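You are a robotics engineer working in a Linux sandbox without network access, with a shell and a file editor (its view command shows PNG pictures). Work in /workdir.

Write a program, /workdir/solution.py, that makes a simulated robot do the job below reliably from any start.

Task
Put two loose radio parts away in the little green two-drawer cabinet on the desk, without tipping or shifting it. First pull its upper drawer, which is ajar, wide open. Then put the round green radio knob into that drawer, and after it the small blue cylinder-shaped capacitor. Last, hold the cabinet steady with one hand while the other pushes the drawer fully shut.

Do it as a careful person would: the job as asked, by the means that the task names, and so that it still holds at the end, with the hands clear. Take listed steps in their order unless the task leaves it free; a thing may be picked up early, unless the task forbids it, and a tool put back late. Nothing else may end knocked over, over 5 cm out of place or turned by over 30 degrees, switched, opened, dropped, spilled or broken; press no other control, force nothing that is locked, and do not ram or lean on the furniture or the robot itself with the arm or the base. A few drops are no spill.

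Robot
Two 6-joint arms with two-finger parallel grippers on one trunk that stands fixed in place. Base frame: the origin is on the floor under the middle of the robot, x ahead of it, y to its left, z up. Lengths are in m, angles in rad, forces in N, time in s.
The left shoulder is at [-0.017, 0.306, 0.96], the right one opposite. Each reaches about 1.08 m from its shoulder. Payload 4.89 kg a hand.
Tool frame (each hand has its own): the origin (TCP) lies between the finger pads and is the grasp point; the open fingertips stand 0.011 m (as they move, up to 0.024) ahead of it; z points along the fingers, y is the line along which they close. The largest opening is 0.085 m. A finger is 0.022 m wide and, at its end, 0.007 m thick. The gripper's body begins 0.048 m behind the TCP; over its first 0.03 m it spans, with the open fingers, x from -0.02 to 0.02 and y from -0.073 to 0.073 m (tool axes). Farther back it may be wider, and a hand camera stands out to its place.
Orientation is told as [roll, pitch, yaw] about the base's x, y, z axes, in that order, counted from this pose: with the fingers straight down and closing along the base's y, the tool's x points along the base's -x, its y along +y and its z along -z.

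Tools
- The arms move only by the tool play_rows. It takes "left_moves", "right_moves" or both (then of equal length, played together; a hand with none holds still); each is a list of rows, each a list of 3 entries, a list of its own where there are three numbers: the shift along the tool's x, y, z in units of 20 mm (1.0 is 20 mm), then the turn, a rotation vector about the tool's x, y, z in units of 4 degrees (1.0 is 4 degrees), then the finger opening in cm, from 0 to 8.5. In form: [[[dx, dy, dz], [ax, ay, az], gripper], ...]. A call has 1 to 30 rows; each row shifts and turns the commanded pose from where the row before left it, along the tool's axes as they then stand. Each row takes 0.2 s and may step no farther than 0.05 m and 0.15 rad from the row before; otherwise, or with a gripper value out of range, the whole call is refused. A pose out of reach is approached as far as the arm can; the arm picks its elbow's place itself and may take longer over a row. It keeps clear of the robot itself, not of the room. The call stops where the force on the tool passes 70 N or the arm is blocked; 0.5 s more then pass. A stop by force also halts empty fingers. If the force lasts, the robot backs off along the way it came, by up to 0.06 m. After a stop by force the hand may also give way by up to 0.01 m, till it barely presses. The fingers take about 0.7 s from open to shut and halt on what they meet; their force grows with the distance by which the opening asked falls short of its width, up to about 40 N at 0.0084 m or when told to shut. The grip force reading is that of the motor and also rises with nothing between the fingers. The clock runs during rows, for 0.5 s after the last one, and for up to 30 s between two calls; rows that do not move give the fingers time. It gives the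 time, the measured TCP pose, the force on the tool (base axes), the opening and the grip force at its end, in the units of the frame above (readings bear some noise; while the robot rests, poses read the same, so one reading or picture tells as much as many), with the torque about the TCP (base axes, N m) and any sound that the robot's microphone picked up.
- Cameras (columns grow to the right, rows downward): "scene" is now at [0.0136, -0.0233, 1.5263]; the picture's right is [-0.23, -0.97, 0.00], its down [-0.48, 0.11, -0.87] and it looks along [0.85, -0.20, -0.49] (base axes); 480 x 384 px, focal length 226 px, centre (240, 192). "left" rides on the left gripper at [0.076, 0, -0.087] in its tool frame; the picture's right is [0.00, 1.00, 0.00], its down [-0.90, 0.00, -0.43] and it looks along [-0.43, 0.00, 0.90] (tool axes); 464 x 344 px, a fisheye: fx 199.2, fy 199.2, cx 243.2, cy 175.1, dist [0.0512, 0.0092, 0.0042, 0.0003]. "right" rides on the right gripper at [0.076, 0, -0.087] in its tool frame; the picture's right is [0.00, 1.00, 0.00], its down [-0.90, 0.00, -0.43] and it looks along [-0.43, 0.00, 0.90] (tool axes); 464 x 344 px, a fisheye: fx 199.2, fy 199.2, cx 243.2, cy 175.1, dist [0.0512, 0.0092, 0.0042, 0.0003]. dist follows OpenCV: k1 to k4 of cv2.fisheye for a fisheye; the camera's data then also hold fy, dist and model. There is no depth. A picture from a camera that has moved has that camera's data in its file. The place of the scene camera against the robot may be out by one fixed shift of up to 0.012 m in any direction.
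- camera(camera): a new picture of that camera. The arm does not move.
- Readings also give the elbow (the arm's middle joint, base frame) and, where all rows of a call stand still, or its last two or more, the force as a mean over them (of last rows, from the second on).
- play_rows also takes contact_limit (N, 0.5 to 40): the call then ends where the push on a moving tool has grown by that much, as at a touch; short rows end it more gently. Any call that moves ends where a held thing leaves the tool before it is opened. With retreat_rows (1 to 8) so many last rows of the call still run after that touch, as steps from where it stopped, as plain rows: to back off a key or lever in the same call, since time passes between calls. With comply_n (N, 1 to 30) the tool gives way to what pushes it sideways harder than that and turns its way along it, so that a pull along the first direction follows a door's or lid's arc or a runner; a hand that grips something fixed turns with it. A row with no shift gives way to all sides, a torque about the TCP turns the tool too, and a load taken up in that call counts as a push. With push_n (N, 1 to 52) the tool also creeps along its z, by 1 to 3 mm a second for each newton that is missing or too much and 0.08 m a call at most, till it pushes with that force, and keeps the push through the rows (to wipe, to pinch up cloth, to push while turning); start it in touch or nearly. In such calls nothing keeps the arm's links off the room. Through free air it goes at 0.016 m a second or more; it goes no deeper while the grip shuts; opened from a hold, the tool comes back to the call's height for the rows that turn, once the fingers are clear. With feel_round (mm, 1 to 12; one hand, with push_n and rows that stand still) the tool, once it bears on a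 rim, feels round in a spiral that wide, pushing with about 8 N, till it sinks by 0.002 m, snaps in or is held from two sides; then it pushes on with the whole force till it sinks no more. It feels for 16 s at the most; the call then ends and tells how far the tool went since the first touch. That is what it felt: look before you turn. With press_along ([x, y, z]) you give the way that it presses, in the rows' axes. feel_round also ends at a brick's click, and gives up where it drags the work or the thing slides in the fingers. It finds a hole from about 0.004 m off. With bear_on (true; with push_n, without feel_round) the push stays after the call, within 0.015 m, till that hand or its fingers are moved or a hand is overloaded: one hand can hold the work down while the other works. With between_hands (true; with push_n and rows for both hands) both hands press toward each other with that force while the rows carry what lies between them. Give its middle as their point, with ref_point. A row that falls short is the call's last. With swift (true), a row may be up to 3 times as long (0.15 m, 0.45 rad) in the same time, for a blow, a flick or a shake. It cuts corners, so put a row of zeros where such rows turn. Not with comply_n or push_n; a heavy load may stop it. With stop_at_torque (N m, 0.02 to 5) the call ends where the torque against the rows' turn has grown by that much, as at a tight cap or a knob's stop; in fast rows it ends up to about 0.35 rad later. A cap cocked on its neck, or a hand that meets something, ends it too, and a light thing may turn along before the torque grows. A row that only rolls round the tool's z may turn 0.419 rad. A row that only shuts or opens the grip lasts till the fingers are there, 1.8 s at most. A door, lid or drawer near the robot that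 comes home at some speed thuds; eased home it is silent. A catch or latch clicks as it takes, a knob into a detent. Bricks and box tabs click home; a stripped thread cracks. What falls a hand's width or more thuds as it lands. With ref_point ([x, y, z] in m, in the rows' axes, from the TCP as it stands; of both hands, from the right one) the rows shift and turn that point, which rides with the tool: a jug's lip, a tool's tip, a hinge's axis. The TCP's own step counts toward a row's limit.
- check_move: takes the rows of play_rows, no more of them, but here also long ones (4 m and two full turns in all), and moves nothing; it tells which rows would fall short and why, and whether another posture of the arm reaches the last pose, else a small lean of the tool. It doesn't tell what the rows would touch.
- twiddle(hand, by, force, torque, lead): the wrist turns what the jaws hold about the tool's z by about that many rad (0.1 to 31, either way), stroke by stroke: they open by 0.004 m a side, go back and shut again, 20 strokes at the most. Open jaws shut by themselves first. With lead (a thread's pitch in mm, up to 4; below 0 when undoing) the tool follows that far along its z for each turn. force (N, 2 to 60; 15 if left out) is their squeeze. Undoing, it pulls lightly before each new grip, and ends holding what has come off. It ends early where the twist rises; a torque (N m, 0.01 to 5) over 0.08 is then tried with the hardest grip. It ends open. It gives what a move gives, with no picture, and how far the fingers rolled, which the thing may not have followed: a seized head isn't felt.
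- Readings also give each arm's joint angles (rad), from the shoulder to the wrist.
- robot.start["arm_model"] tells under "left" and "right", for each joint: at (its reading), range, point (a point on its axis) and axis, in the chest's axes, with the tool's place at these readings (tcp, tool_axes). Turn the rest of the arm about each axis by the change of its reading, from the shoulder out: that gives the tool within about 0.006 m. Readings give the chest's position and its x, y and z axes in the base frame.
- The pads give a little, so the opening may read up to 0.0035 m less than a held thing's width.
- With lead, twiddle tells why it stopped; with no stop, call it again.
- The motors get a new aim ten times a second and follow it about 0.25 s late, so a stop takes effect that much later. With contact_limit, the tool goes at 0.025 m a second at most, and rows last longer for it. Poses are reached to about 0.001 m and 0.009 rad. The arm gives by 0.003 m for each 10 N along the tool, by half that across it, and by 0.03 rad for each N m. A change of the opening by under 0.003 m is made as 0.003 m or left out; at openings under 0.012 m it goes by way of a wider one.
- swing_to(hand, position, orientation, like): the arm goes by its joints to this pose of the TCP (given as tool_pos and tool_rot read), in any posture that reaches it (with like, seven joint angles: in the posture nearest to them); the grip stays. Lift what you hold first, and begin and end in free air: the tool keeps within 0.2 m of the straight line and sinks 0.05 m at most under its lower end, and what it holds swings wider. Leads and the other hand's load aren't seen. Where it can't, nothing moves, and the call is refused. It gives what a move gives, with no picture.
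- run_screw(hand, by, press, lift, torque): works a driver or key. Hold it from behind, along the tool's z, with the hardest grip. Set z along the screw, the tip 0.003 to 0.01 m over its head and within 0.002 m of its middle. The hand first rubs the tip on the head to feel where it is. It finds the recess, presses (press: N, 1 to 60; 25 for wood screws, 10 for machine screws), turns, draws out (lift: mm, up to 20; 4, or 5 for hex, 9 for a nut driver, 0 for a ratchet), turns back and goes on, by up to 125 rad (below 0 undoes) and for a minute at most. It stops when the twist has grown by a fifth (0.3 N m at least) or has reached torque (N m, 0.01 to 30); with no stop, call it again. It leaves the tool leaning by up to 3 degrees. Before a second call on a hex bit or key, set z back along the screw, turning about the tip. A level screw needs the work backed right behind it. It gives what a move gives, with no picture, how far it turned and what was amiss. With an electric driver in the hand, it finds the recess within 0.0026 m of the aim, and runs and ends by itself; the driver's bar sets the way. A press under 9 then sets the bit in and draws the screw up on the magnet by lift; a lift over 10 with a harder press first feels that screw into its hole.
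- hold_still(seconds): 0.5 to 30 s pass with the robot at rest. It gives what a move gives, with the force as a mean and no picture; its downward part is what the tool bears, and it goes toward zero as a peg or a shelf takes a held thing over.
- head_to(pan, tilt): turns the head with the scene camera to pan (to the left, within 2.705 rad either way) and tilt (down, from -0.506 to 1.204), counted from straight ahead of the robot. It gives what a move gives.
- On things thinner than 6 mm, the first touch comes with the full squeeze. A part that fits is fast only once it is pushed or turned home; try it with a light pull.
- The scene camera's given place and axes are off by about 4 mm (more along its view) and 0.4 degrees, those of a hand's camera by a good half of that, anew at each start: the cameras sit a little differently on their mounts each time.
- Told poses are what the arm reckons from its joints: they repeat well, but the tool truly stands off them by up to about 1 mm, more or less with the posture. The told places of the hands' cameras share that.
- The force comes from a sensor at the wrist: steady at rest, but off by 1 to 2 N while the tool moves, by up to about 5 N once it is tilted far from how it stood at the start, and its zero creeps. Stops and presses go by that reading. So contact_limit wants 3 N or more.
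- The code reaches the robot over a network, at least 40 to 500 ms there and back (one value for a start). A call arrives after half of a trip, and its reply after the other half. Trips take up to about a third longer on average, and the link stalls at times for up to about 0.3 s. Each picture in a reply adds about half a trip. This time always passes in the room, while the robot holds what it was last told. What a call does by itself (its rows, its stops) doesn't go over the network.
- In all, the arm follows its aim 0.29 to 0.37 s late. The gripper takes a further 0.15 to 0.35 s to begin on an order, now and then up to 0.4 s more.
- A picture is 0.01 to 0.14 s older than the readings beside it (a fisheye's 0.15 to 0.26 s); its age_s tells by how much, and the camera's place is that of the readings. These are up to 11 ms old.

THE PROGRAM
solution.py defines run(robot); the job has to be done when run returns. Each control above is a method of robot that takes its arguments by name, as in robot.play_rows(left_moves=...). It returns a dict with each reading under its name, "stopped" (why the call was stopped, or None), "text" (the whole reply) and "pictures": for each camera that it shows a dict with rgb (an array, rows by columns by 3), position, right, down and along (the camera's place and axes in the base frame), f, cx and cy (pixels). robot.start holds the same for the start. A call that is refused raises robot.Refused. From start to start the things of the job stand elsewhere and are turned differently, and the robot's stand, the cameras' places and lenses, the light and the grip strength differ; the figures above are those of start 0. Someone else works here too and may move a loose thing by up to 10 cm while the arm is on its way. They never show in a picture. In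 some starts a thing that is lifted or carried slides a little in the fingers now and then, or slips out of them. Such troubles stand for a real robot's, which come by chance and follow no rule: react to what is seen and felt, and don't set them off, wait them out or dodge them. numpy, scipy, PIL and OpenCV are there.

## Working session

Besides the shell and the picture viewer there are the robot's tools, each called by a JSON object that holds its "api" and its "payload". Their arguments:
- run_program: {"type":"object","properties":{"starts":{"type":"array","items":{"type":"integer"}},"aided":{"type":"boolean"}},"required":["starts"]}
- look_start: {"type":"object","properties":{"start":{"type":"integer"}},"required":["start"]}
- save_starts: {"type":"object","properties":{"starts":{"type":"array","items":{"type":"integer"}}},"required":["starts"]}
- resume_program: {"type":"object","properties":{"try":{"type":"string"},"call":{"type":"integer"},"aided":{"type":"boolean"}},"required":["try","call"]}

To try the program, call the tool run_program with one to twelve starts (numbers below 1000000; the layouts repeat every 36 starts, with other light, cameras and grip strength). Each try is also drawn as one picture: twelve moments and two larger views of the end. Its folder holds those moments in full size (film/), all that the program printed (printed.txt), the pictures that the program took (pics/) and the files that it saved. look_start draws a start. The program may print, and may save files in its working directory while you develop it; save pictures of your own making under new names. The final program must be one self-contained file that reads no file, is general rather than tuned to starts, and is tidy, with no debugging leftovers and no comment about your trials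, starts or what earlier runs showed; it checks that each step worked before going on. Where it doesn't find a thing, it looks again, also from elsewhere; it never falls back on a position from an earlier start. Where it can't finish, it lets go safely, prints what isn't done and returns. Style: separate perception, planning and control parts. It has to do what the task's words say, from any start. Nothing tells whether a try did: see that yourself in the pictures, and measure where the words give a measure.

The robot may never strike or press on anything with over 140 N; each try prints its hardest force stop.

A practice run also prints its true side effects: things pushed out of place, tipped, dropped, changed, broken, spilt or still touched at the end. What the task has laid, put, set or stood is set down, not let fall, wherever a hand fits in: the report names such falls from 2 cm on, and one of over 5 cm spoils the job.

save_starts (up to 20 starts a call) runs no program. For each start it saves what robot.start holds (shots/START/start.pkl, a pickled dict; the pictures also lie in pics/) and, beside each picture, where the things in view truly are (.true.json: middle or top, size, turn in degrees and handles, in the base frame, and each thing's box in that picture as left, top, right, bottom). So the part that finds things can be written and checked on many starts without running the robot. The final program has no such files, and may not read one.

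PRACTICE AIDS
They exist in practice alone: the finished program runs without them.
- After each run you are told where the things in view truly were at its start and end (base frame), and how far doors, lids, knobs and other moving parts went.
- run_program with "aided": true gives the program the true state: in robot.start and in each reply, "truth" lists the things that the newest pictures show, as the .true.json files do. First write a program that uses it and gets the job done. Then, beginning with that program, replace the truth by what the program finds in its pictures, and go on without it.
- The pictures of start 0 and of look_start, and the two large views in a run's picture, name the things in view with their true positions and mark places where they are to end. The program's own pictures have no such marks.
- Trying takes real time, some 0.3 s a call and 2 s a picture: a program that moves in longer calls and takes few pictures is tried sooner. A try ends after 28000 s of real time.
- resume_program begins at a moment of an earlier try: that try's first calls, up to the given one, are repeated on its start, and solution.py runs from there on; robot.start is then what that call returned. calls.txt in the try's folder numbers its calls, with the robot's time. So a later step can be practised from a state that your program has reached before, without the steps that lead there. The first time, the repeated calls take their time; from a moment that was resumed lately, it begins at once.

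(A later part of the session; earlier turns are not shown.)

View /workdir/v/a.png

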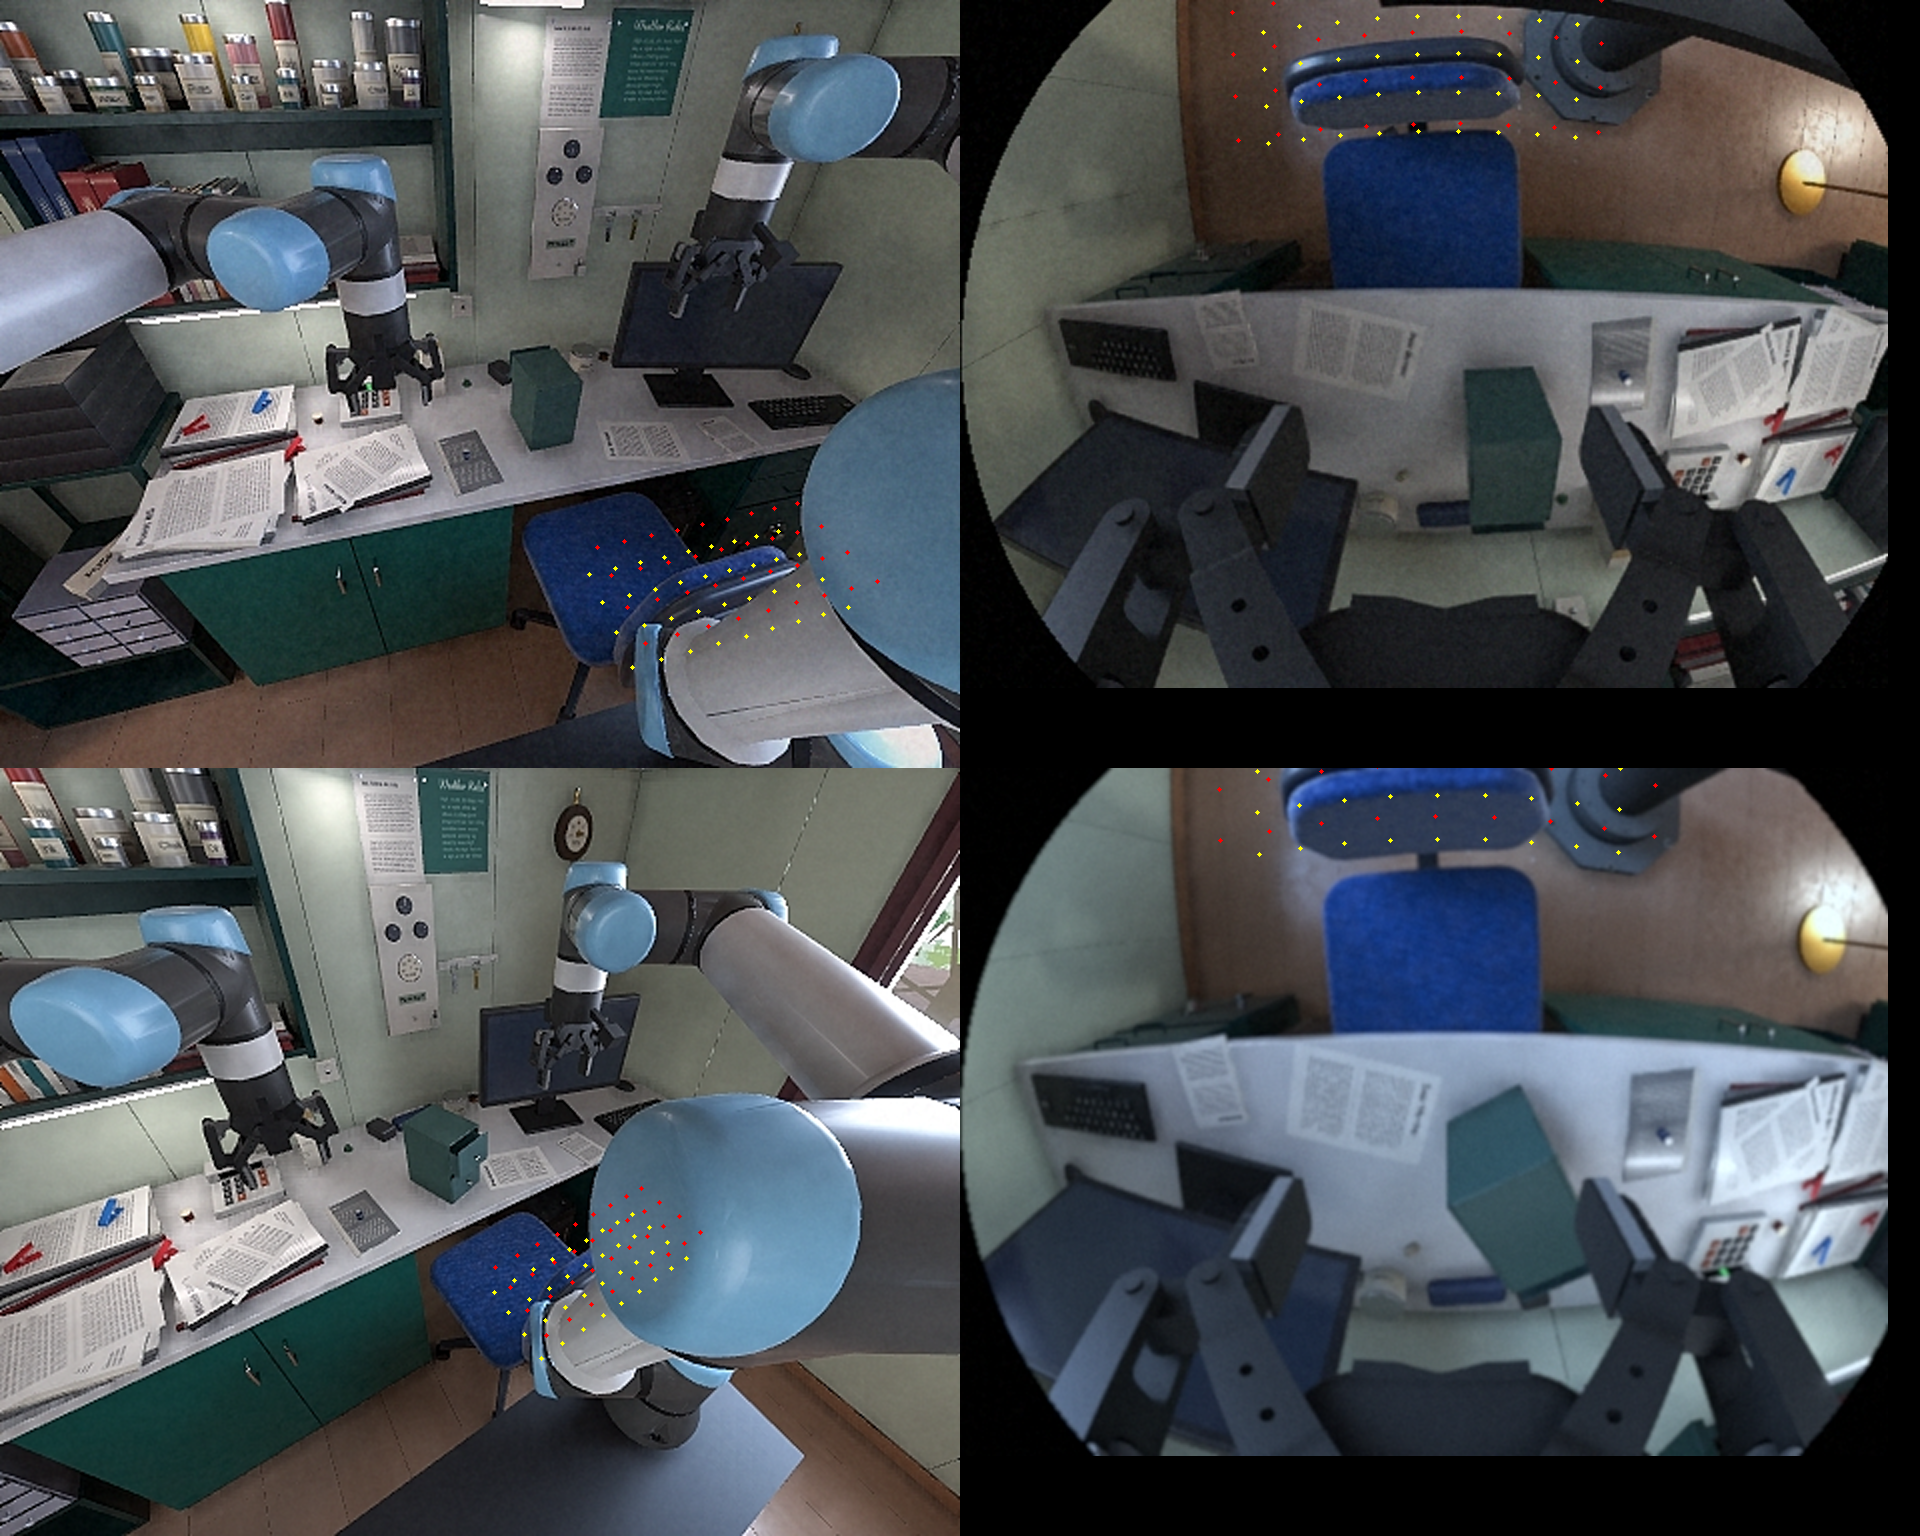

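```bash
cd /workdir; ls; wc -l src/*.py solution.py; cat src/1_base.py
```

```text
build.py
built.py
dev.py
ed.py
exp_base.py
geo.py
keep
kin0.py
lay.py
lg.sh
mont.py
pics
probe_tail2.py
probe_tail3.py
runs
shots
solution.py
src
start0
t_close.py
t_col.py
t_far.py
t_free.py
t_g.py
t_links.py
t_links2.py
t_links3.py
t_links4.py
t_map.py
t_near.py
t_ov.py
t_over.py
t_pics.py
t_plan.py
t_route.py
t_route2.py
t_show.py
t_spot.py
t_start.py
t_tint.py
tab.py
v
   343 src/1_base.py
   442 src/2_perception.py
   472 src/3_planning.py
   174 src/4_control.py
   383 src/5_job.py
    66 src/dev_log.py
  1880 solution.py
  3760 total
"""Put the radio knob and the capacitor away in the upper drawer of the little green cabinet.

Parts: measures, geometry, perception, planning, control, and the job that ties them together.
Lengths are in m, angles in rad, forces in N.
"""
from collections import namedtuple
from contextlib import contextmanager
from copy import copy
from functools import lru_cache
from itertools import combinations, product

import cv2
import numpy as np
from scipy.optimize import least_squares
from scipy.spatial.transform import Rotation

# ======================================================================================
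# Measures
# ======================================================================================

HANDS = ("right", "left")
OTHER = {"right": "left", "left": "right"}
UP = np.array([0.0, 0.0, 1.0])
FULLY_OPEN = 0.085
EYE = np.array([0.076, 0.0, -0.087])       # a hand's camera, in the tool's frame
GAZE = np.array([-0.24, 0.0, 0.97])        # the middle of what it sees past the fingers
DESK_HEIGHT = 0.735

# The desk's frame is found in the pictures: x runs from the front edge to the wall, y to the
# left from the cupboard's inner end, z up from the top. Boxes are (low corner, high corner).
WORK_AREA = np.array([[0.022, -0.62], [0.52, 0.34]])     # the part of the top that is within the arms' reach
KEEP_OUT = np.array([
    [[0.520, -1.50, -0.70], [1.000, 1.500, 2.000]],    # wall with its fittings
    [[0.335, 0.072, 0.345], [0.600, 0.900, 2.000]],    # shelves
    [[0.275, -0.42, 0.000], [0.335, -0.355, 0.415]],   # monitor, which stands askew, in three pieces
    [[0.250, -0.53, 0.000], [0.320, -0.420, 0.415]],
    [[0.165, -0.90, 0.000], [0.350, -0.530, 0.415]],
    [[0.410, -0.50, 0.000], [0.600, -0.045, 0.050]],   # oddments along the wall
    [[0.408, 0.112, 0.000], [0.600, 0.174, 0.152]],    # carton
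    [[0.325, 0.250, 0.000], [0.600, 0.900, 0.040]],    # adding machine and trays
    [[0.420, 0.250, 0.000], [0.600, 0.900, 0.080]],
    [[0.000, 0.225, 0.000], [0.290, 0.900, 0.022]],    # piles of paper
    [[-0.45, -0.50, -0.70], [-0.200, 0.000, 0.150]],   # back of the chair
])

# The cabinet's frame: x is the way its drawers come out, z up from the desk, origin under its middle.
HALF_LENGTH, HALF_WIDTH, CABINET_TOP = 0.080, 0.060, 0.200
FRONT_INNER, FRONT_OUTER, FRONT_HALF, FRONT_FOOT, FRONT_TOP = 0.082, 0.085, 0.0585, 0.103, 0.195
TRAY_HALF, TRAY_FLOOR, TRAY_RIM = 0.050, 0.111, 0.177
TRAVEL, AJAR = 0.116, 0.025

# A kind of part: its outline as stacked cylinders (radius, foot, top), the width at which it is gripped,
# how far over its foot the fingertips take it when it stands, and how much of its colour a view shows.
Kind = namedtuple("Kind", "name cylinders grip_width tip_height shown_area")
KNOB = Kind("knob", ((0.014, 0.0, 0.005), (0.0095, 0.005, 0.017)), 0.019, 0.0065, 4.5e-4)
CAPACITOR = Kind("capacitor", ((0.009, 0.0, 0.028),), 0.018, 0.010, 2.5e-4)
KINDS = (KNOB, CAPACITOR)


class Trouble(Exception):
    """A step did not work out."""


# ======================================================================================
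# Geometry
# ======================================================================================

def unit(v):
    return v / np.linalg.norm(v, axis=-1, keepdims=True)


def dot(a, b):
    return (a * b).sum(-1)


def level(angle):
    """The horizontal unit vector of a heading."""
    return np.stack([np.cos(angle), np.sin(angle), np.zeros_like(angle)], -1)


def grid(low, high, counts):
    """Evenly spread points that fill a box."""
    return np.array(list(product(*map(np.linspace, low, high, counts))))


def box_edges(box):
    corners = np.array(list(product(*box.T)))
    return [(a, b) for a, b in combinations(corners, 2) if np.count_nonzero(a != b) == 1]


def box_distance(points, boxes):
    """Signed distance from each point to the nearest box."""
    x, y, z = np.moveaxis(points, -1, 0).astype(np.float32, order="C")
    nearest = np.full(x.shape, np.inf, np.float32)
    for low, high in np.float32(boxes):
        a, b, c = (np.maximum(lo - v, v - hi) for v, lo, hi in zip((x, y, z), low, high))
        outside = np.sqrt(np.maximum(a, 0) ** 2 + np.maximum(b, 0) ** 2 + np.maximum(c, 0) ** 2)
        np.minimum(nearest, outside + np.minimum(np.maximum(np.maximum(a, b), c), 0), out=nearest)
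    return nearest


def ball_gap(balls, others):
    """The least gap between two sets of balls (centres, radii); the first may be many sets."""
    a, b = np.float32(balls[0]), np.float32(others[0])
    squares = dot(a, a)[..., None] + dot(b, b)[..., None, :] - 2 * a @ np.swapaxes(b, -1, -2)
    return ((np.sqrt(np.abs(squares)) - np.float32(others[1])).min(-1) - balls[1]).min(-1)


def join_balls(sets):
    return np.concatenate([centres for centres, _ in sets], -2), np.concatenate([radii for _, radii in sets])


def cast(origin, rays, boxes):
    """How far each ray goes until it meets a box (inf for none), and a number for the face it meets."""
    steps = (boxes - origin) / np.where(np.abs(rays) < 1e-9, 1e-9, rays)[:, None, None]
    enter, leave = steps.min(2), steps.max(2).min(2)
    reach = np.where((enter.max(2) < leave) & (leave > 0), enter.max(2), np.inf)
    first, each = reach.argmin(1), np.arange(len(rays))
    distance = reach[each, first]
    return distance, np.where(np.isinf(distance), -1, 3 * first + enter[each, first].argmax(1))


def search(cost, low, high, rng, count=1500, rounds=9):
    """Minimise a cost that rates many trials at once: sample widely, then ever nearer the best."""
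    low, high = np.asarray(low, float), np.asarray(high, float)
    trials = rng.uniform(low, high, (count, len(low)))
    costs = cost(trials)
    for spread in np.geomspace(0.1, 0.004, rounds):
        best = np.argsort(costs)[:max(10, int(count * spread / 4))]
        parents, one, another = trials[rng.choice(best, (3, count // 4))]
        size, blind = rng.uniform(0.1, 1.2, (len(parents), 1)), rng.random((len(parents), 1)) < 0.5
        step = np.where(blind, rng.normal(size=parents.shape) * spread * (high - low), one - another)
        children = np.clip(parents + size * step, low, high)
        trials, costs = np.r_[trials[best], children], np.r_[costs[best], cost(children)]
    return trials[costs.argmin()], costs.min()


class Frame:
    """A frame on the desk's top, turned about the vertical."""

    def __init__(self, x, y, yaw):
        self.origin, self.yaw = np.array([x, y, DESK_HEIGHT]), yaw
        self.axes = np.stack([level(yaw), level(yaw + np.pi / 2), UP], -1)

    def to_base(self, points):
        return self.origin + np.asarray(points) @ self.axes.T

    def to_local(self, points):
        return (points - self.origin) @ self.axes

    def pose(self, point, axes):
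        """A tool's pose given in this frame, in the base frame."""
        return Pose(self.to_base(point), self.axes @ axes)


class Cabinet(Frame):
    """The cabinet's place and how far its upper drawer is out."""

    def __init__(self, x, y, yaw, slide):
        super().__init__(x, y, yaw)
        self.slide, self.outward = slide, self.axes[:, 0]
        self.state = np.array([x, y, yaw, slide])
        end = FRONT_INNER + slide
        self.body = np.array([
            [[-HALF_LENGTH, -HALF_WIDTH, 0], [HALF_LENGTH, HALF_WIDTH, CABINET_TOP]],
            [[HALF_LENGTH, -FRONT_HALF, 0.004], [FRONT_OUTER, FRONT_HALF, 0.097]]])
        self.front = np.array([[[end, -FRONT_HALF, FRONT_FOOT], [FRONT_OUTER + slide, FRONT_HALF, FRONT_TOP]]])
        self.walls = np.array([
            [[0.07, TRAY_HALF, TRAY_FLOOR], [end, TRAY_HALF + 0.002, TRAY_RIM]],
            [[0.07, -TRAY_HALF - 0.002, TRAY_FLOOR], [end, -TRAY_HALF, TRAY_RIM]],
            [[end - 0.003, -TRAY_HALF, TRAY_FLOOR], [end, TRAY_HALF, TRAY_RIM]]])
        self.floor = np.array([[[0.07, -TRAY_HALF - 0.002, 0.107], [end, TRAY_HALF + 0.002, TRAY_FLOOR]]])
        self.handles = np.array([[[FRONT_OUTER + out, -0.007, z - 0.007], [0.104 + out, 0.007, z + 0.007]]
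                                 for out, z in ((0, 0.049), (slide, 0.148))])
        self.sheets = np.r_[self.body, self.front, self.walls, self.floor]
        self.boxes = np.r_[self.sheets, self.handles]
        self.middle = self.to_base([slide / 2, 0, CABINET_TOP])
        self.landmarks = self.to_base(grid([-0.03, -HALF_WIDTH, CABINET_TOP], [end, HALF_WIDTH, CABINET_TOP], (3, 2, 1)))

    def slid(self, slide):
        return Cabinet(*self.state[:3], slide)

    def offset_from(self, other):
        """The most that a corner of the body or the drawer's front differs between two findings."""
        def corners(c):
            return c.to_base(grid([-HALF_LENGTH, -HALF_WIDTH, 0], [FRONT_OUTER + c.slide, HALF_WIDTH, 0], (2, 2, 1)))
        return np.linalg.norm(corners(self) - corners(other), axis=1).max()

    def holds(self, point):
        x, y, z = self.to_local(point)
        return self.slide - 0.06 < x < FRONT_INNER + self.slide and abs(y) < TRAY_HALF and TRAY_FLOOR < z < TRAY_RIM


class Part(namedtuple("Part", "kind centre axis")):
    """A loose part: the middle of its outline and the direction from its foot to its top."""

    @property
    def radius(self):
        return self.kind.cylinders[0][0]

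    @property
    def height(self):
        return self.kind.cylinders[-1][2]

    @property
    def bulk(self):
        """Radius of a ball that stands in for it."""
        return max(self.radius, self.height / 2) + 0.001

    @property
    def upright(self):
        return abs(self.axis[2]) > 0.7

    def depth(self, rise):
        """How far it reaches under its middle when its axis has this upward share."""
        return np.abs(rise) * self.height / 2 + self.radius * np.sqrt(np.clip(1 - rise ** 2, 0, 1))

    @property
    def foot(self):
        return self.centre[2] - self.depth(self.axis[2])


class Pose(namedtuple("Pose", "point axes")):
    """The tool's point and its axes (as columns); either may hold many."""

    def moved(self, shift):
        return Pose(self.point + shift, self.axes)

    def turn(self, direction):
        """A direction given in the tool's frame, in the base frame."""
        return self.axes @ direction

    def carry(self, points):
        """Points given in the tool's frame, in the base frame."""
        return self.point[..., None, :] + points @ np.swapaxes(self.axes, -1, -2)


def orient(yaw, roll, pitch):
    """Tool axes from fingers-down: pitch leans it about the closing line, roll tips that line."""
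    return Rotation.from_euler("ZXY", np.stack([yaw, roll, pitch], -1)).as_matrix() * [-1, 1, -1]


def fingertip(opening):
    """How far ahead of the tool's point the fingertips are; they swing forward as they close."""
    return np.sqrt(0.0575 ** 2 - (opening / 2 - 0.0057) ** 2) - 0.033


Gripper = namedtuple("Gripper", "centres radii side corner blade rough_centres rough_radii")


@lru_cache
def gripper(opening):
    """The hand as balls in the tool's frame. Marked: each ball's finger, tip corners, the fingers' ends."""
    half, tip = opening / 2, fingertip(opening)
    crank = 0.68 - 0.8 * opening / FULLY_OPEN
    inner, outer = (half + 0.0075, tip - 0.0445), (half + 0.0255, tip - 0.051)
    elbow = (0.0306 + 0.0317 * np.cos(crank), -0.083 + 0.0317 * np.sin(crank))
    bars = [((half + 0.0007, tip - 0.0007), (half + 0.0063, tip - 0.0007), 2, (-0.0103, 0.0103), 0.001),
            ((half + 0.0036, tip - 0.0036), (half + 0.0036, tip - 0.034), 6, (-0.0074, 0.0, 0.0074), 0.0037),
            ((half + 0.0080, tip - 0.0120), (half + 0.0090, tip - 0.036), 5, (0.0,), 0.0052),
            (inner, outer, 3, (-0.0075, 0.0075), 0.0065),
            (outer, elbow, 7, (-0.0075, 0.0075), 0.0065),
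            (inner, (0.0132, -0.077), 5, (-0.013, 0.013), 0.007),
            (elbow, (0.0306, -0.083), 3, (0.0,), 0.011)]
    balls = [(x, side * y, z, radius, side, bar)
             for side in (-1, 1) for bar, (start, end, count, across, radius) in enumerate(bars)
             for y, z in np.linspace(start, end, count) for x in across]
    housing = [(0, 0, -0.135, 0.053), (0, 0, -0.160, 0.050), (0.060, 0, -0.103, 0.021), (0.082, 0, -0.100, 0.020)]
    face = [(*ring * level(angle)[:2], z, radius) for count, ring, z, radius in ((24, 0.05, -0.0855, 0.003), (12, 0.032, -0.103, 0.021))
            for angle in np.linspace(0, 2 * np.pi, count, endpoint=False)]
    balls = np.array(balls + [(*ball, 0, len(bars)) for ball in housing + face])
    rough = np.array(housing + [(0, 0, -0.105, 0.055)] + [(0, side * y, z, 0.02) for side in (-1, 1)
                                                          for y, z in ((half, tip - 0.012), inner, outer, elbow)])
    return Gripper(balls[:, :3], balls[:, 3], balls[:, 4], balls[:, 5] == 0, balls[:, 5] <= 2, rough[:, :3], rough[:, 3])


class Arm:
    """Kinematics of one arm, elbow up and wrist outward, with its lengths taken from the robot's model."""

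    RANGE = np.array([[-1.3, -1.0, 0.0, 0.3, 0.3, -3.0], [1.7, 1.9, 2.7, 3.7, 2.85, 3.0]])

    def __init__(self, model, chest):
        points, axes = np.array(model["point"]), np.array(model["axis"])

        def apart(i, j, axis):
            return np.linalg.norm(np.cross(points[j] - points[i], axis))

        self.side, self.base = np.sign(axes[0, 2]), points[0] + chest
        self.upper, self.fore, self.neck = apart(1, 3, axes[1]), apart(3, 4, axes[1]), apart(5, 6, axes[6])
        self.offset = abs((points[5] - points[0]) @ axes[1])
        self.tool = abs((model["tcp"] - points[5]) @ axes[6])

    def forward(self, joints):
        """The tool's pose, and the links as balls (centres, radii)."""
        pan, lift, bend, nod, turn, spin = np.moveaxis(joints, -1, 0)[..., None]
        out = level(self.side * pan[..., 0])
        inward = self.side * np.cross(UP, out)

        def leaning(angle):
            return np.sin(angle) * out + np.cos(angle) * UP

        elbow = self.base + self.upper * leaning(lift)
        wrist = elbow + self.fore * leaning(lift + bend)
        neck = leaning(lift + bend - nod + np.pi / 2)
        knuckle = wrist + self.offset * inward
        head = knuckle + self.neck * neck
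        z = np.cos(turn) * inward - np.sin(turn) * leaning(lift + bend - nod)
        x = -np.cos(spin) * neck - self.side * np.sin(spin) * np.cross(z, neck)
        links = [((self.base + elbow) / 2 + 0.138 * inward, elbow + 0.138 * inward, 5, 0.06),
                 (elbow, elbow + 0.07 * inward, 2, 0.06), (elbow, wrist, 14, 0.04),
                 (wrist - 0.005 * inward, wrist, 1, 0.065), (wrist + 0.03 * inward, knuckle, 5, 0.042),
                 (knuckle - 0.015 * neck, knuckle, 1, 0.052), (knuckle + 0.02 * neck, head + 0.01 * neck, 4, 0.042),
                 (head - 0.02 * z, head + 0.09 * z, 5, 0.042)]
        centres = np.stack([a + (b - a) * t for a, b, count, _ in links for t in np.linspace(0, 1, count)], -2)
        radii = np.concatenate([np.full(count, radius) for _, _, count, radius in links])
        return Pose(head + self.tool * z, np.stack([x, np.cross(z, x), z], -1)), (centres, radii)

    def inverse(self, pose):
        """The joints for a pose, and the reach that is left over (below 0: out of reach)."""
        x, z = pose.axes[..., 0], pose.axes[..., 2]
        head = pose.point - self.tool * z - self.base
        swing = np.arcsin(np.clip(self.offset / np.hypot(head[..., 0], head[..., 1]), -1, 1))
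        heading = np.arctan2(head[..., 1], head[..., 0]) - self.side * swing
        out = level(heading)
        droop = np.arctan2(-dot(z, out), -z[..., 2])
        neck = np.cos(droop)[..., None] * out - np.sin(droop)[..., None] * UP
        ahead, above = dot(head - self.neck * neck, out), (head - self.neck * neck)[..., 2]
        span = np.hypot(ahead, above)
        bend = np.arccos(np.clip((span ** 2 - self.upper ** 2 - self.fore ** 2) / (2 * self.upper * self.fore), -1, 1))
        lift = np.arctan2(ahead, above) - np.arctan2(self.fore * np.sin(bend), self.upper + self.fore * np.cos(bend))
        turn = np.arccos(np.clip(dot(z, self.side * np.cross(UP, out)), -1, 1))
        spin = np.arctan2(-self.side * dot(x, np.cross(z, neck)), -dot(x, neck))
        joints = np.stack([self.side * heading, lift, bend, lift + bend - droop, turn, spin], -1)
        return joints, self.upper + self.fore - span

    def balls(self, joints, opening, rough=False):
        """Links and hand together as (centres, radii)."""
        pose, links = self.forward(joints)
        hand = gripper(opening)
        centres, radii = (hand.rough_centres, hand.rough_radii) if rough else (hand.centres, hand.radii)
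        return join_balls([links, (pose.carry(centres), radii)])
```

```bash
cd /workdir; cat src/3_planning.py
```

```text
# ======================================================================================
# Planning
# ======================================================================================

TRAVEL_HEIGHT = CABINET_TOP + 0.035        # hands go from place to place above the cabinet's top
LEAST_MARGIN = 0.4                         # share of the wanted clearances that a plan must keep
NO_BOXES = np.zeros((0, 2, 3))
ANY_YAW = (-np.pi, np.pi)

# A pose to be checked. The whole hand keeps off the solid boxes; its fingers' ends may meet the touched ones.
Check = namedtuple("Check", "pose solid touched", defaults=(NO_BOXES,))
Plan = namedtuple("Plan", "hand motion choice cost margin")


def columns(choice):
    return np.moveaxis(choice, -1, 0)


def lean(pose):
    return np.arccos(np.clip(-pose.axes[..., 2, 2], -1, 1))


def lowest(pose, opening):
    """Height of the hand's lowest point."""
    hand = gripper(opening)
    return (pose.carry(hand.centres)[..., 2] - hand.radii).min(-1)


def way_out(pose, share):
    """A direction between straight up (share 0) and back along the fingers (share 1)."""
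    return unit((1 - share[..., None]) * UP - share[..., None] * pose.axes[..., 2])


def raised(pose, opening, direction=UP):
    """The pose drawn back until the whole hand is at travelling height."""
    rise = np.maximum(DESK_HEIGHT + TRAVEL_HEIGHT - lowest(pose, opening), 0)
    return pose.moved(direction * (rise / direction[..., 2])[..., None])


def between(a, b, share):
    return a.moved((b.point - a.point) * share)


def blindness(pose, points, boxes=NO_BOXES, frame=None):
    """How badly the hand's camera sees the points (0 is well): they may be too far off its gaze, or behind boxes."""
    eye = pose.carry(EYE[None])
    off = np.arccos(np.clip(dot(unit(points - eye), pose.turn(GAZE)[..., None, :]), -1, 1))
    blind = ramp(off, 0.55, 1.1).mean(-1)
    if len(boxes):
        sight = points + (eye - points) * np.linspace(0.1, 0.9, 14)[:, None]
        blind = blind + ramp(box_distance(frame.to_local(sight), boxes).min(-1), 0.02, -0.02) * 3
    return blind


def touch_front(axes, balls, across, height, way, border=0.0):
    """Put these balls (centres about the tool's point, radii) at a place on the drawer's front, in the cabinet's frame.

    They meet the plane x = 0, a border within the front's edges, when going this way (1 or -1) along x.
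    """
    centres, radii = balls
    tips = np.take_along_axis(centres, (centres[..., 2] - radii).argmin(-1)[..., None, None], -2)[..., 0, :]
    point = np.stack([np.zeros_like(across), across, height], -1) - tips * [0, 1, 1]
    over = np.hypot(np.maximum(centres[..., 2] + point[..., 2:] - FRONT_TOP + border, 0),
                    np.maximum(np.abs(centres[..., 1] + point[..., 1:2]) - FRONT_HALF + border, 0))
    ahead = np.where(over < radii, way * centres[..., 0] + np.sqrt(np.abs(radii ** 2 - over ** 2)), -1)
    return point - way * ahead.max(-1)[..., None] * [1, 0, 0]


class Motion:
    """A family of hand paths, one for each choice of a few numbers within bounds.

    path gives the key poses; the first and the last are at travelling height. checks gives the poses
    to be tested for clearance, dislike how much a choice is to be avoided otherwise.
    """

    opening, part, held = FULLY_OPEN, None, None

    def touching(self):
        """Which of the hand's balls may meet what is touched."""
        return gripper(self.opening).blade


class Carry(Motion):
    """A hand on its way from place to place, with what it holds."""

    def __init__(self, opening, held):
        self.opening, self.held = opening, held


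class Look(Motion):
    """Point the hand's camera at a place.

    Given a spin of the wrist, it looks from straight above. Else it looks at a slant, past the cabinet,
    so that the side of a standing part shows, and from another side than an earlier view.
    """

    bounds = (ANY_YAW, (-0.9, 0.9), (-1.1, 1.1), (0.22, 0.55))

    def __init__(self, target, spin=None, earlier=None):
        self.target, self.spin = target, spin
        self.shunned = unit(target - earlier.origin) if earlier else UP

    def path(self, choice, world):
        yaw, roll, pitch, distance = columns(choice)
        axes = orient(yaw, roll, pitch)
        return [Pose(self.target - distance[..., None] * (axes @ GAZE) - axes @ EYE, axes)]

    def checks(self, path, world):
        return [Check(path[0], world.cabinet.boxes)]

    def dislike(self, choice, path, joints, world):
        slant = np.arccos(np.clip(-path[0].turn(GAZE)[..., 2], -1, 1))
        cost = 3 * np.abs(choice[..., 3] - 0.28)
        cost += 100 * np.maximum(DESK_HEIGHT + TRAVEL_HEIGHT - lowest(path[0], self.opening), 0)
        if self.spin is not None:
            return cost + slant ** 2 + (joints[..., 5] - self.spin) ** 2
        return (cost + 6 * (slant - 0.45) ** 2 + 0.5 * lean(path[0]) ** 2 + 0.02 * joints[..., 5] ** 2
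                + ramp(path[0].turn(GAZE) @ self.shunned, 0.8, 1.0)
                + blindness(path[0], self.target[None], world.cabinet.sheets, world.cabinet))


class Touch(Motion):
    """A motion made with the shut fingers, or with one finger of the open hand, which reaches a little farther."""

    OPENINGS = (0.0, 0.06)

    def __init__(self, opening):
        self.opening = opening

    def touching(self):
        hand = gripper(self.opening)
        return hand.blade & ((hand.side > 0) | (self.opening == 0))


class Hold(Touch):
    """Set the fingertips on the cabinet's top, as nearly as can be at a given x."""

    bounds = (ANY_YAW, (-1.5, 1.5), (-1.55, 1.55), (-0.075, 0.075), (-0.055, 0.055), (0, 0.8))

    def __init__(self, opening, aim):
        super().__init__(opening)
        self.aim = aim

    def path(self, choice, world):
        yaw, roll, pitch, x, y, share = columns(choice)
        axes, hand, tips = orient(yaw, roll, pitch), gripper(self.opening), self.touching()
        balls = hand.centres[tips] @ np.swapaxes(axes, -1, -2) - hand.radii[tips, None] * UP
        tip = np.take_along_axis(balls, balls[..., 2].argmin(-1)[..., None, None], -2)[..., 0, :]
        touch = world.cabinet.pose(np.stack([x, y, np.full_like(x, CABINET_TOP)], -1) - tip, axes)
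        over = touch.moved(0.006 * UP)
        return [raised(over, self.opening, way_out(over, share)), over, touch]

    def checks(self, path, world):
        above, over, touch = path
        boxes = np.r_[world.cabinet.boxes[1:], world.cabinet.slid(TRAVEL).boxes[1:]]
        return [Check(pose, boxes, world.cabinet.body[:1]) for pose in (touch, between(over, above, 0.4), above)]

    def dislike(self, choice, path, joints, world):
        x, y = columns(choice)[3:5]
        inside = np.minimum(HALF_LENGTH - np.abs(x), HALF_WIDTH - np.abs(y))
        return 0.3 * lean(path[2]) ** 2 + 5 * np.exp(-inside / 0.008) + 2 * np.hypot(x - self.aim, y) + 30 * self.opening


class Pull(Motion):
    """Hook one finger behind the drawer's front and draw it out."""

    opening = 0.045
    bounds = (ANY_YAW, (-0.9, 0.9), (-1.0, 1.0), (-0.035, 0.035), (0.180, 0.188), (0.003, 0.016), (0, 1))

    def path(self, choice, world):
        yaw, roll, pitch, across, height, play, share = columns(choice)
        axes, hand, cabinet = orient(yaw, roll, pitch), gripper(self.opening), world.cabinet
        finger = hand.blade & (hand.side > 0)
        mirror = np.where(axes[..., :1, 1:2] > 0, [1, -1, 1], 1)
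        balls = (hand.centres[finger] * mirror) @ np.swapaxes(axes, -1, -2), hand.radii[finger]
        shut = cabinet.pose(touch_front(axes, balls, across, height, 1) + [FRONT_INNER, 0, 0], axes)
        hook = shut.moved((cabinet.slide - play[..., None]) * cabinet.outward)
        pulled = shut.moved((TRAVEL - 0.003) * cabinet.outward)
        free = pulled.moved(-play[..., None] * cabinet.outward)
        up = way_out(hook, share)
        return [raised(hook, self.opening, up), hook, pulled, free, raised(free, self.opening, up)]

    def checks(self, path, world):
        above, hook, pulled, free, away = path
        ajar, wide = world.cabinet, world.cabinet.slid(TRAVEL - 0.003)
        rest = np.r_[wide.body, wide.walls[:2], wide.handles]
        return [Check(hook, ajar.boxes), Check(between(hook, above, 0.15), ajar.boxes), Check(between(hook, above, 0.3), ajar.boxes),
                Check(above, ajar.boxes), Check(pulled, rest, wide.front), Check(away, wide.boxes)]

    def dislike(self, choice, path, joints, world):
        yaw, roll, pitch, across, height, _, _ = columns(choice)
        return (np.cos(yaw) ** 2 + roll ** 2 + 0.5 * pitch ** 2 + 8 * np.abs(across) + 1.5 * ((height - 0.180) / 0.008) ** 2
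                + blindness(path[0], world.cabinet.landmarks))


class Push(Touch):
    """Push the drawer's front in, to a given slide."""

    bounds = (ANY_YAW, (-1.3, 1.3), (-1.4, 1.4), (-0.054, 0.054), (0.160, 0.187))

    def __init__(self, opening, slide):
        super().__init__(opening)
        self.slide = slide

    def contact(self, choice, border=0.0):
        """The tool's pose, in the cabinet's frame, with the fingers against the shut drawer."""
        yaw, roll, pitch, across, height = columns(choice)
        axes, hand, tips = orient(yaw, roll, pitch), gripper(self.opening), self.touching()
        balls = hand.centres[tips] @ np.swapaxes(axes, -1, -2), hand.radii[tips]
        return Pose(touch_front(axes, balls, across, height, -1, border) + [FRONT_OUTER, 0, 0], axes)

    def path(self, choice, world):
        cabinet = world.cabinet
        shut = cabinet.pose(*self.contact(choice))
        before, home, free = (shut.moved(out * cabinet.outward) for out in (cabinet.slide + 0.014, self.slide, self.slide + 0.014))
        return [raised(before, self.opening), before, home, free, raised(free, self.opening)]

    def checks(self, path, world):
        above, before, home, free, away = path
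        now, then = world.cabinet, world.cabinet.slid(self.slide)
        return [Check(above, now.boxes), Check(before, now.boxes), Check(between(before, above, 0.4), now.boxes),
                Check(home, then.handles, np.r_[then.front, then.body]), Check(home.moved(0.002 * now.outward), then.body),
                Check(away, then.boxes)]

    def dislike(self, choice, path, joints, world):
        back = np.maximum(path[1].axes[..., 2] @ world.cabinet.outward + 0.2, 0)
        across, height = columns(choice)[3:]
        slip = (self.contact(choice, -0.003).point - self.contact(choice, 0.005).point)[..., 0]  # were it to slide off an edge
        return (0.3 * lean(path[1]) ** 2 + 2 * back ** 2 + 1200 * across ** 2 + 1000 * slip + 20 * np.abs(height - 0.172) + 30 * self.opening
                + blindness(path[0], world.cabinet.landmarks))


class Grasp(Motion):
    """Take a part between the finger pads, closing across its axis. A wider hand may stand off it and sweep it in."""

    OPENINGS = (0.054, 0.082)

    def __init__(self, part, opening):
        self.part, self.opening = part, opening
        play = opening / 2 - 0.021
        self.bounds = (ANY_YAW, (-0.2, 0.2), (-1.3, 1.3), (-0.008, 0.008), (-play, play), (0, 1), (0.05, 0.22))

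    def path(self, choice, world):
        yaw, roll, pitch, aside, off, share, back = columns(choice)
        part, axes, tip = self.part, orient(yaw, roll, pitch), fingertip(self.part.kind.grip_width)
        height = part.foot + (part.kind.tip_height if part.upright else 0.004) + 0.012 * np.abs(roll)
        height = height + tip * np.cos(pitch) + 0.011 * np.abs(np.sin(pitch))
        pads = (tip - 0.011) * axes[..., 2] + aside[..., None] * axes[..., 0] + off[..., None] * axes[..., 1]
        take = Pose((part.centre - pads) * [1, 1, 0] + height[..., None] * UP, axes)
        out = way_out(take, share)
        near, clear = take.moved(0.05 * out), take.moved(back[..., None] * out)
        return [raised(clear, self.opening), clear, near, take]

    def checks(self, path, world):
        above, clear, near, take = path
        poses = take, between(take, near, 0.5), near, between(near, clear, 0.5), between(clear, above, 0.3), between(clear, above, 0.65), above
        return [Check(pose, world.cabinet.boxes) for pose in poses]

    def dislike(self, choice, path, joints, world):
        roll, pitch, aside, off, share, back = columns(choice)[1:]
        part, take = self.part, path[3]
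        askew = 0 if part.upright else 30 * (take.axes[..., 1] @ part.axis) ** 2
        sight = [blindness(pose, part.centre[None], world.cabinet.sheets, world.cabinet) for pose in (path[0], path[2])]
        half = np.abs(off) + part.kind.grip_width / 2  # where the first finger meets the part, and how far under its top
        tip = take.point[..., 2] + np.sign(off) * half * take.axes[..., 2, 1] + fingertip(2 * half) * take.axes[..., 2, 2]
        bite = 2 * part.centre[2] - part.foot - tip + 0.008 * np.abs(np.sin(pitch))
        return (pitch ** 2 + askew + 10 * np.abs(roll) + 200 * np.abs(aside) + 80 * np.abs(off) + 5000 * np.maximum(0.004 - bite, 0)
                + 0.2 * (1 - share) + 0.5 * back + 0.2 * sight[0] + sight[1])

    def held_part(self, take):
        """The part in the tool's frame, once the fingers have centred it."""
        return Part(self.part.kind, (self.part.centre - take.point) @ take.axes * [1, 0, 1], self.part.axis @ take.axes)


class SetDown(Motion):
    """Lower a held part onto the drawer's floor, or onto the desk near a given place.

    Where room is reserved for another part, it keeps off that room and off the drawer's middle.
    """

    def __init__(self, held, place=None, reserved=None):
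        self.held, self.place, self.reserved = held, place, reserved
        self.opening = held.kind.grip_width + 0.010
        area = ((0.095, 0.18), (-0.035, 0.035)) if place is None else ((-0.005, 0.005), (-0.005, 0.005))
        self.bounds = (ANY_YAW, (-0.6, 0.6), (-1.3, 1.3), *area, (0, 1))

    def path(self, choice, world):
        yaw, roll, pitch, x, y, share = columns(choice)
        frame, floor = (world.cabinet, TRAY_FLOOR) if self.place is None else (Frame(*self.place[:2], 0.0), 0.0)
        axes = orient(yaw, roll, pitch)
        centre = axes @ self.held.centre
        under = np.minimum(centre[..., 2] - self.held.depth((axes @ self.held.axis)[..., 2]),
                           lowest(Pose(np.zeros_like(centre), axes), self.held.kind.grip_width))
        down = frame.pose(np.stack([x - centre[..., 0], y - centre[..., 1], floor - under], -1), axes)
        above = raised(down, self.opening, way_out(down, share))
        return [above, down, above]

    def checks(self, path, world):
        cabinet = world.cabinet
        boxes = np.r_[cabinet.body, cabinet.front, cabinet.walls] if self.place is None else cabinet.boxes
        return [Check(between(path[1], path[0], share), boxes) for share in (0, 0.1, 0.2, 0.35, 0.55, 1)]

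    def dislike(self, choice, path, joints, world):
        tilt = np.abs(np.arcsin(np.clip(path[1].turn(self.held.axis)[..., 2], -1, 1)) - (np.pi / 2 if self.held.axis[2] ** 2 > 0.05 else 0))
        cost = 2 * tilt ** 2 + 0.2 * lean(path[1]) ** 2
        if self.place is not None:
            return cost
        cabinet = world.cabinet
        x, y = columns(choice)[3:5]
        cost += 300 * np.maximum(x - (FRONT_INNER + cabinet.slide - 0.018), 0)
        if self.reserved:
            gap = ball_gap((path[1].carry(self.held.centre[None]), [self.held.bulk]), self.reserved)
            cost += 100 * np.maximum(0.01 - gap, 0) + 4 * np.exp(-(np.hypot(x - FRONT_INNER - cabinet.slide / 2, y) / 0.018) ** 2)
        return cost + 0.5 * blindness(path[0], cabinet.landmarks)

    def room(self, down):
        """The balls that the hand and its part take up at the end."""
        hand = gripper(self.opening)
        return down.carry(np.r_[hand.centres, [self.held.centre]]), np.r_[hand.radii, self.held.bulk]


def arm_travel(a, b):
    """Roughly how far the arm's outer parts go between two sets of joints."""
    return np.linalg.norm((a - b) * [0.8, 0.8, 0.5, 0.3, 0.25, 0.1], axis=-1)


def respace(way, count):
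    """Evenly spaced sets of joints along a way."""
    done = np.r_[0, np.cumsum(arm_travel(way[1:], way[:-1]))]
    return np.stack([np.interp(np.linspace(0, done[-1], count), done, joint) for joint in way.T], -1)


def find_way(start, goal, clear, rng):
    """A way through clear sets of joints, or None. Trees of straight legs grow from both ends until they meet."""
    if clear(np.linspace(start, goal, 80)).all():
        return np.array([start, goal])
    trees = [[[start]], [[goal]]]
    for _ in range(8):
        stops = start + rng.uniform(-0.3, 1.3, (240, 6)).clip(0, 1) * (goal - start)
        stops += rng.uniform(0, 1, (240, 1)) ** 2 * (np.r_[0, -0.8, 0.8, 0, 0, 0] + rng.normal(size=(240, 6)) * [0.4, 0.3, 0.4, 0.6, 0.5, 0.8])
        stops, reached = stops[clear(stops)], []
        for tree in trees:
            ends = np.array([branch[-1] for branch in tree])
            nearest = arm_travel(stops[:, None], ends).argmin(1)
            free = clear(np.linspace(ends[nearest], stops, 30)).all(0)
            reached.append({i: [*tree[nearest[i]], stops[i]] for i in np.flatnonzero(free)})
            tree += reached[-1].values()
        ways = [np.array(branch + reached[1][i][-2::-1]) for i, branch in reached[0].items() if i in reached[1]]
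        for way in sorted(ways, key=lambda way: arm_travel(way[1:], way[:-1]).sum())[:5]:
            if clear(respace(way, 200)).all():
                return tighten(respace(way, 90), clear)
    return None


def tighten(way, clear):
    """Pull a way taut and round its corners, as far as it stays clear."""
    for span in np.repeat([12, 6, 3, 1], 8):
        ends = np.arange(1, span + 1)[:, None]
        padded = np.r_[way[0] - (way[1] - way[0]) * ends[::-1], way, way[-1] + (way[-1] - way[-2]) * ends]
        step = (padded[:-2 * span] + padded[2 * span:] - 2 * way) / 4
        blocked = np.r_[0, np.flatnonzero(~clear(way + step)), len(way) - 1]
        freedom = ramp(np.abs(np.arange(len(way))[:, None] - blocked).min(1), 0, 2 * span)
        way = way + freedom[:, None] * step
    return way


def strain(margins):
    """A cost that rises steeply as a margin (1: as much as wanted) runs out."""
    return 10 * (np.exp(-3 * np.maximum(margins, 0)) - 3 * np.minimum(margins, 0)).sum(-1)


class Planner:
    """Chooses, for a motion, the numbers that keep an arm in reach and clear of everything."""

    def __init__(self, arms, world, rng):
        self.arms, self.world, self.rng = arms, world, rng

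    def margins(self, hand, joints, spare, check, motion, other):
        """Each clearance at a pose, as a share of what is wanted. other is the other arm, as balls."""
        arm, world, shape = self.arms[hand], self.world, gripper(motion.opening)
        _, (links, thick) = arm.forward(joints)
        centres, radii, blade = shape.centres, shape.radii, motion.touching()
        if motion.held:
            centres, radii, blade = np.r_[centres, [motion.held.centre]], np.r_[radii, motion.held.bulk], np.r_[blade, True]
        balls, rough = check.pose.carry(centres), (check.pose.carry(shape.rough_centres), shape.rough_radii)
        busy = motion.held or motion.part
        parts = [(part.centre[None], [part.bulk]) for kind, part in world.parts.items() if not busy or kind is not busy.kind]

        def gap(frame, boxes, points, sizes):
            return (box_distance(frame.to_local(points), boxes) - sizes).min(-1)

        return np.stack([
            np.where(spare > 0, (joints[..., 2] - 0.02) / 0.17, spare / 0.004),
            np.minimum(joints - Arm.RANGE[0], Arm.RANGE[1] - joints)[..., [0, 1, 3, 4, 5]].min(-1) / 0.15,
            gap(world.desk, KEEP_OUT, links, thick) / 0.03,
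            gap(world.desk, KEEP_OUT, balls, radii) / 0.015,
            ((links[..., 2] - thick).min(-1) - DESK_HEIGHT) / 0.03,
            ((balls[..., 2] - radii)[..., ~blade].min(-1) - DESK_HEIGHT) / 0.01,
            gap(world.cabinet, np.r_[check.solid, check.touched], links, thick) / 0.012,
            np.minimum(gap(world.cabinet, check.solid, balls, radii),
                       gap(world.cabinet, check.touched, balls[..., ~blade, :], radii[~blade])) / 0.005,
            ball_gap((balls, radii), join_balls(parts)) / 0.005 if parts else np.full_like(spare, 9),
            ball_gap(rough, (links[..., :18, :], thick[:18])) / 0.02,
            ball_gap(join_balls([(links, thick), rough]), other) / 0.03], -1)

    def rate(self, hand, motion, choice, other):
        """The cost and the least margin of a choice, or of many."""
        path = motion.path(choice, self.world)
        checks = motion.checks(path, self.world)
        postures = [self.arms[hand].inverse(check.pose) for check in checks]
        margins = np.min([self.margins(hand, *posture, check, motion, other) for posture, check in zip(postures, checks)], 0)
        return strain(margins) + motion.dislike(choice, path, postures[0][0], self.world), margins.min(-1)

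    def plan(self, hand, motion, other):
        """The best plan found; where room is tight the search goes on for longer."""
        plans = []
        for count, rounds in ((800, 14), (2000, 20), (2000, 20)):
            choice, _ = search(lambda trials: self.rate(hand, motion, trials, other)[0], *np.transpose(motion.bounds),
                               self.rng, count, rounds)
            plans.append(Plan(hand, motion, choice, *self.rate(hand, motion, choice, other)))
            best = min(plans, key=lambda plan: plan.cost)
            if not -1.5 < best.margin < 0.8:
                break
        return best

    def swept(self, plan):
        """The room that an arm takes up during a plan, as balls."""
        arm, path = self.arms[plan.hand], plan.motion.path(plan.choice, self.world)
        poses = path + [between(a, b, 0.5) for a, b in zip(path, path[1:])]
        centres, radii = join_balls([arm.balls(arm.inverse(pose)[0], plan.motion.opening, rough=True) for pose in poses])
        _, kept = np.unique(np.round(np.c_[centres / 0.025, radii / 0.01]), axis=0, return_index=True)
        return centres[kept], radii[kept]

    def plan_any(self, hand, motions, other):
        """The best plan among several motions; later ones are tried only while the earlier ones come out poorly."""
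        plans = []
        for motion in motions:
            if all(plan.cost > 4 for plan in plans):
                plans.append(self.plan(hand, motion, other))
        return min(plans, key=lambda plan: plan.cost)

    def plan_pair(self, works, aim):
        """Plans (hold, work): one hand holds the cabinet near x = aim, the other does one of these motions. Or None."""
        nobody, holds, pairs = (np.full((1, 3), 9.0), np.zeros(1)), [Hold(opening, aim) for opening in Touch.OPENINGS], []
        alone = [(self.plan_any(OTHER[hand], holds, nobody), self.plan_any(hand, works, nobody)) for hand in HANDS]
        for plans in sorted(alone, key=lambda plans: sum(plan.cost for plan in plans)):
            for first, second in (plans, plans[::-1]):
                if min(first.margin, second.margin) < LEAST_MARGIN or any(
                        a.cost + b.cost < first.cost + second.cost + 0.7 for a, b in pairs):
                    continue
                for _ in range(2):
                    first, second = self.plan(second.hand, second.motion, self.swept(first)), first
                if min(first.margin, second.margin) >= LEAST_MARGIN:
                    pairs.append((first, second) if first.motion in holds else (second, first))
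        return min(pairs, key=lambda pair: pair[0].cost + pair[1].cost, default=None)

    def route(self, hand, start, goal, motion, other):
        """Poses that lead from one set of joints to another above the cabinet's top, or None."""
        arm, boxes = self.arms[hand], self.world.cabinet.boxes

        def margins(joints):
            pose, _ = arm.forward(joints)
            height = (lowest(pose, motion.opening) - DESK_HEIGHT - CABINET_TOP) / 0.025
            found = self.margins(hand, joints, np.ones_like(height), Check(pose, boxes), motion, other)
            return np.concatenate([found, height[..., None]], -1)

        for ample, slack in ((1.4, 0.1), (0.9, 0.25)):
            wanted = np.minimum(margins(np.array([start, goal])).min(0), ample) - slack
            way = find_way(start, goal, lambda joints: (margins(joints) >= wanted).all(-1), self.rng)
            if way is not None:
                return [Pose(*pose) for pose in zip(*arm.forward(respace(way, 400))[0])]
        return None
```

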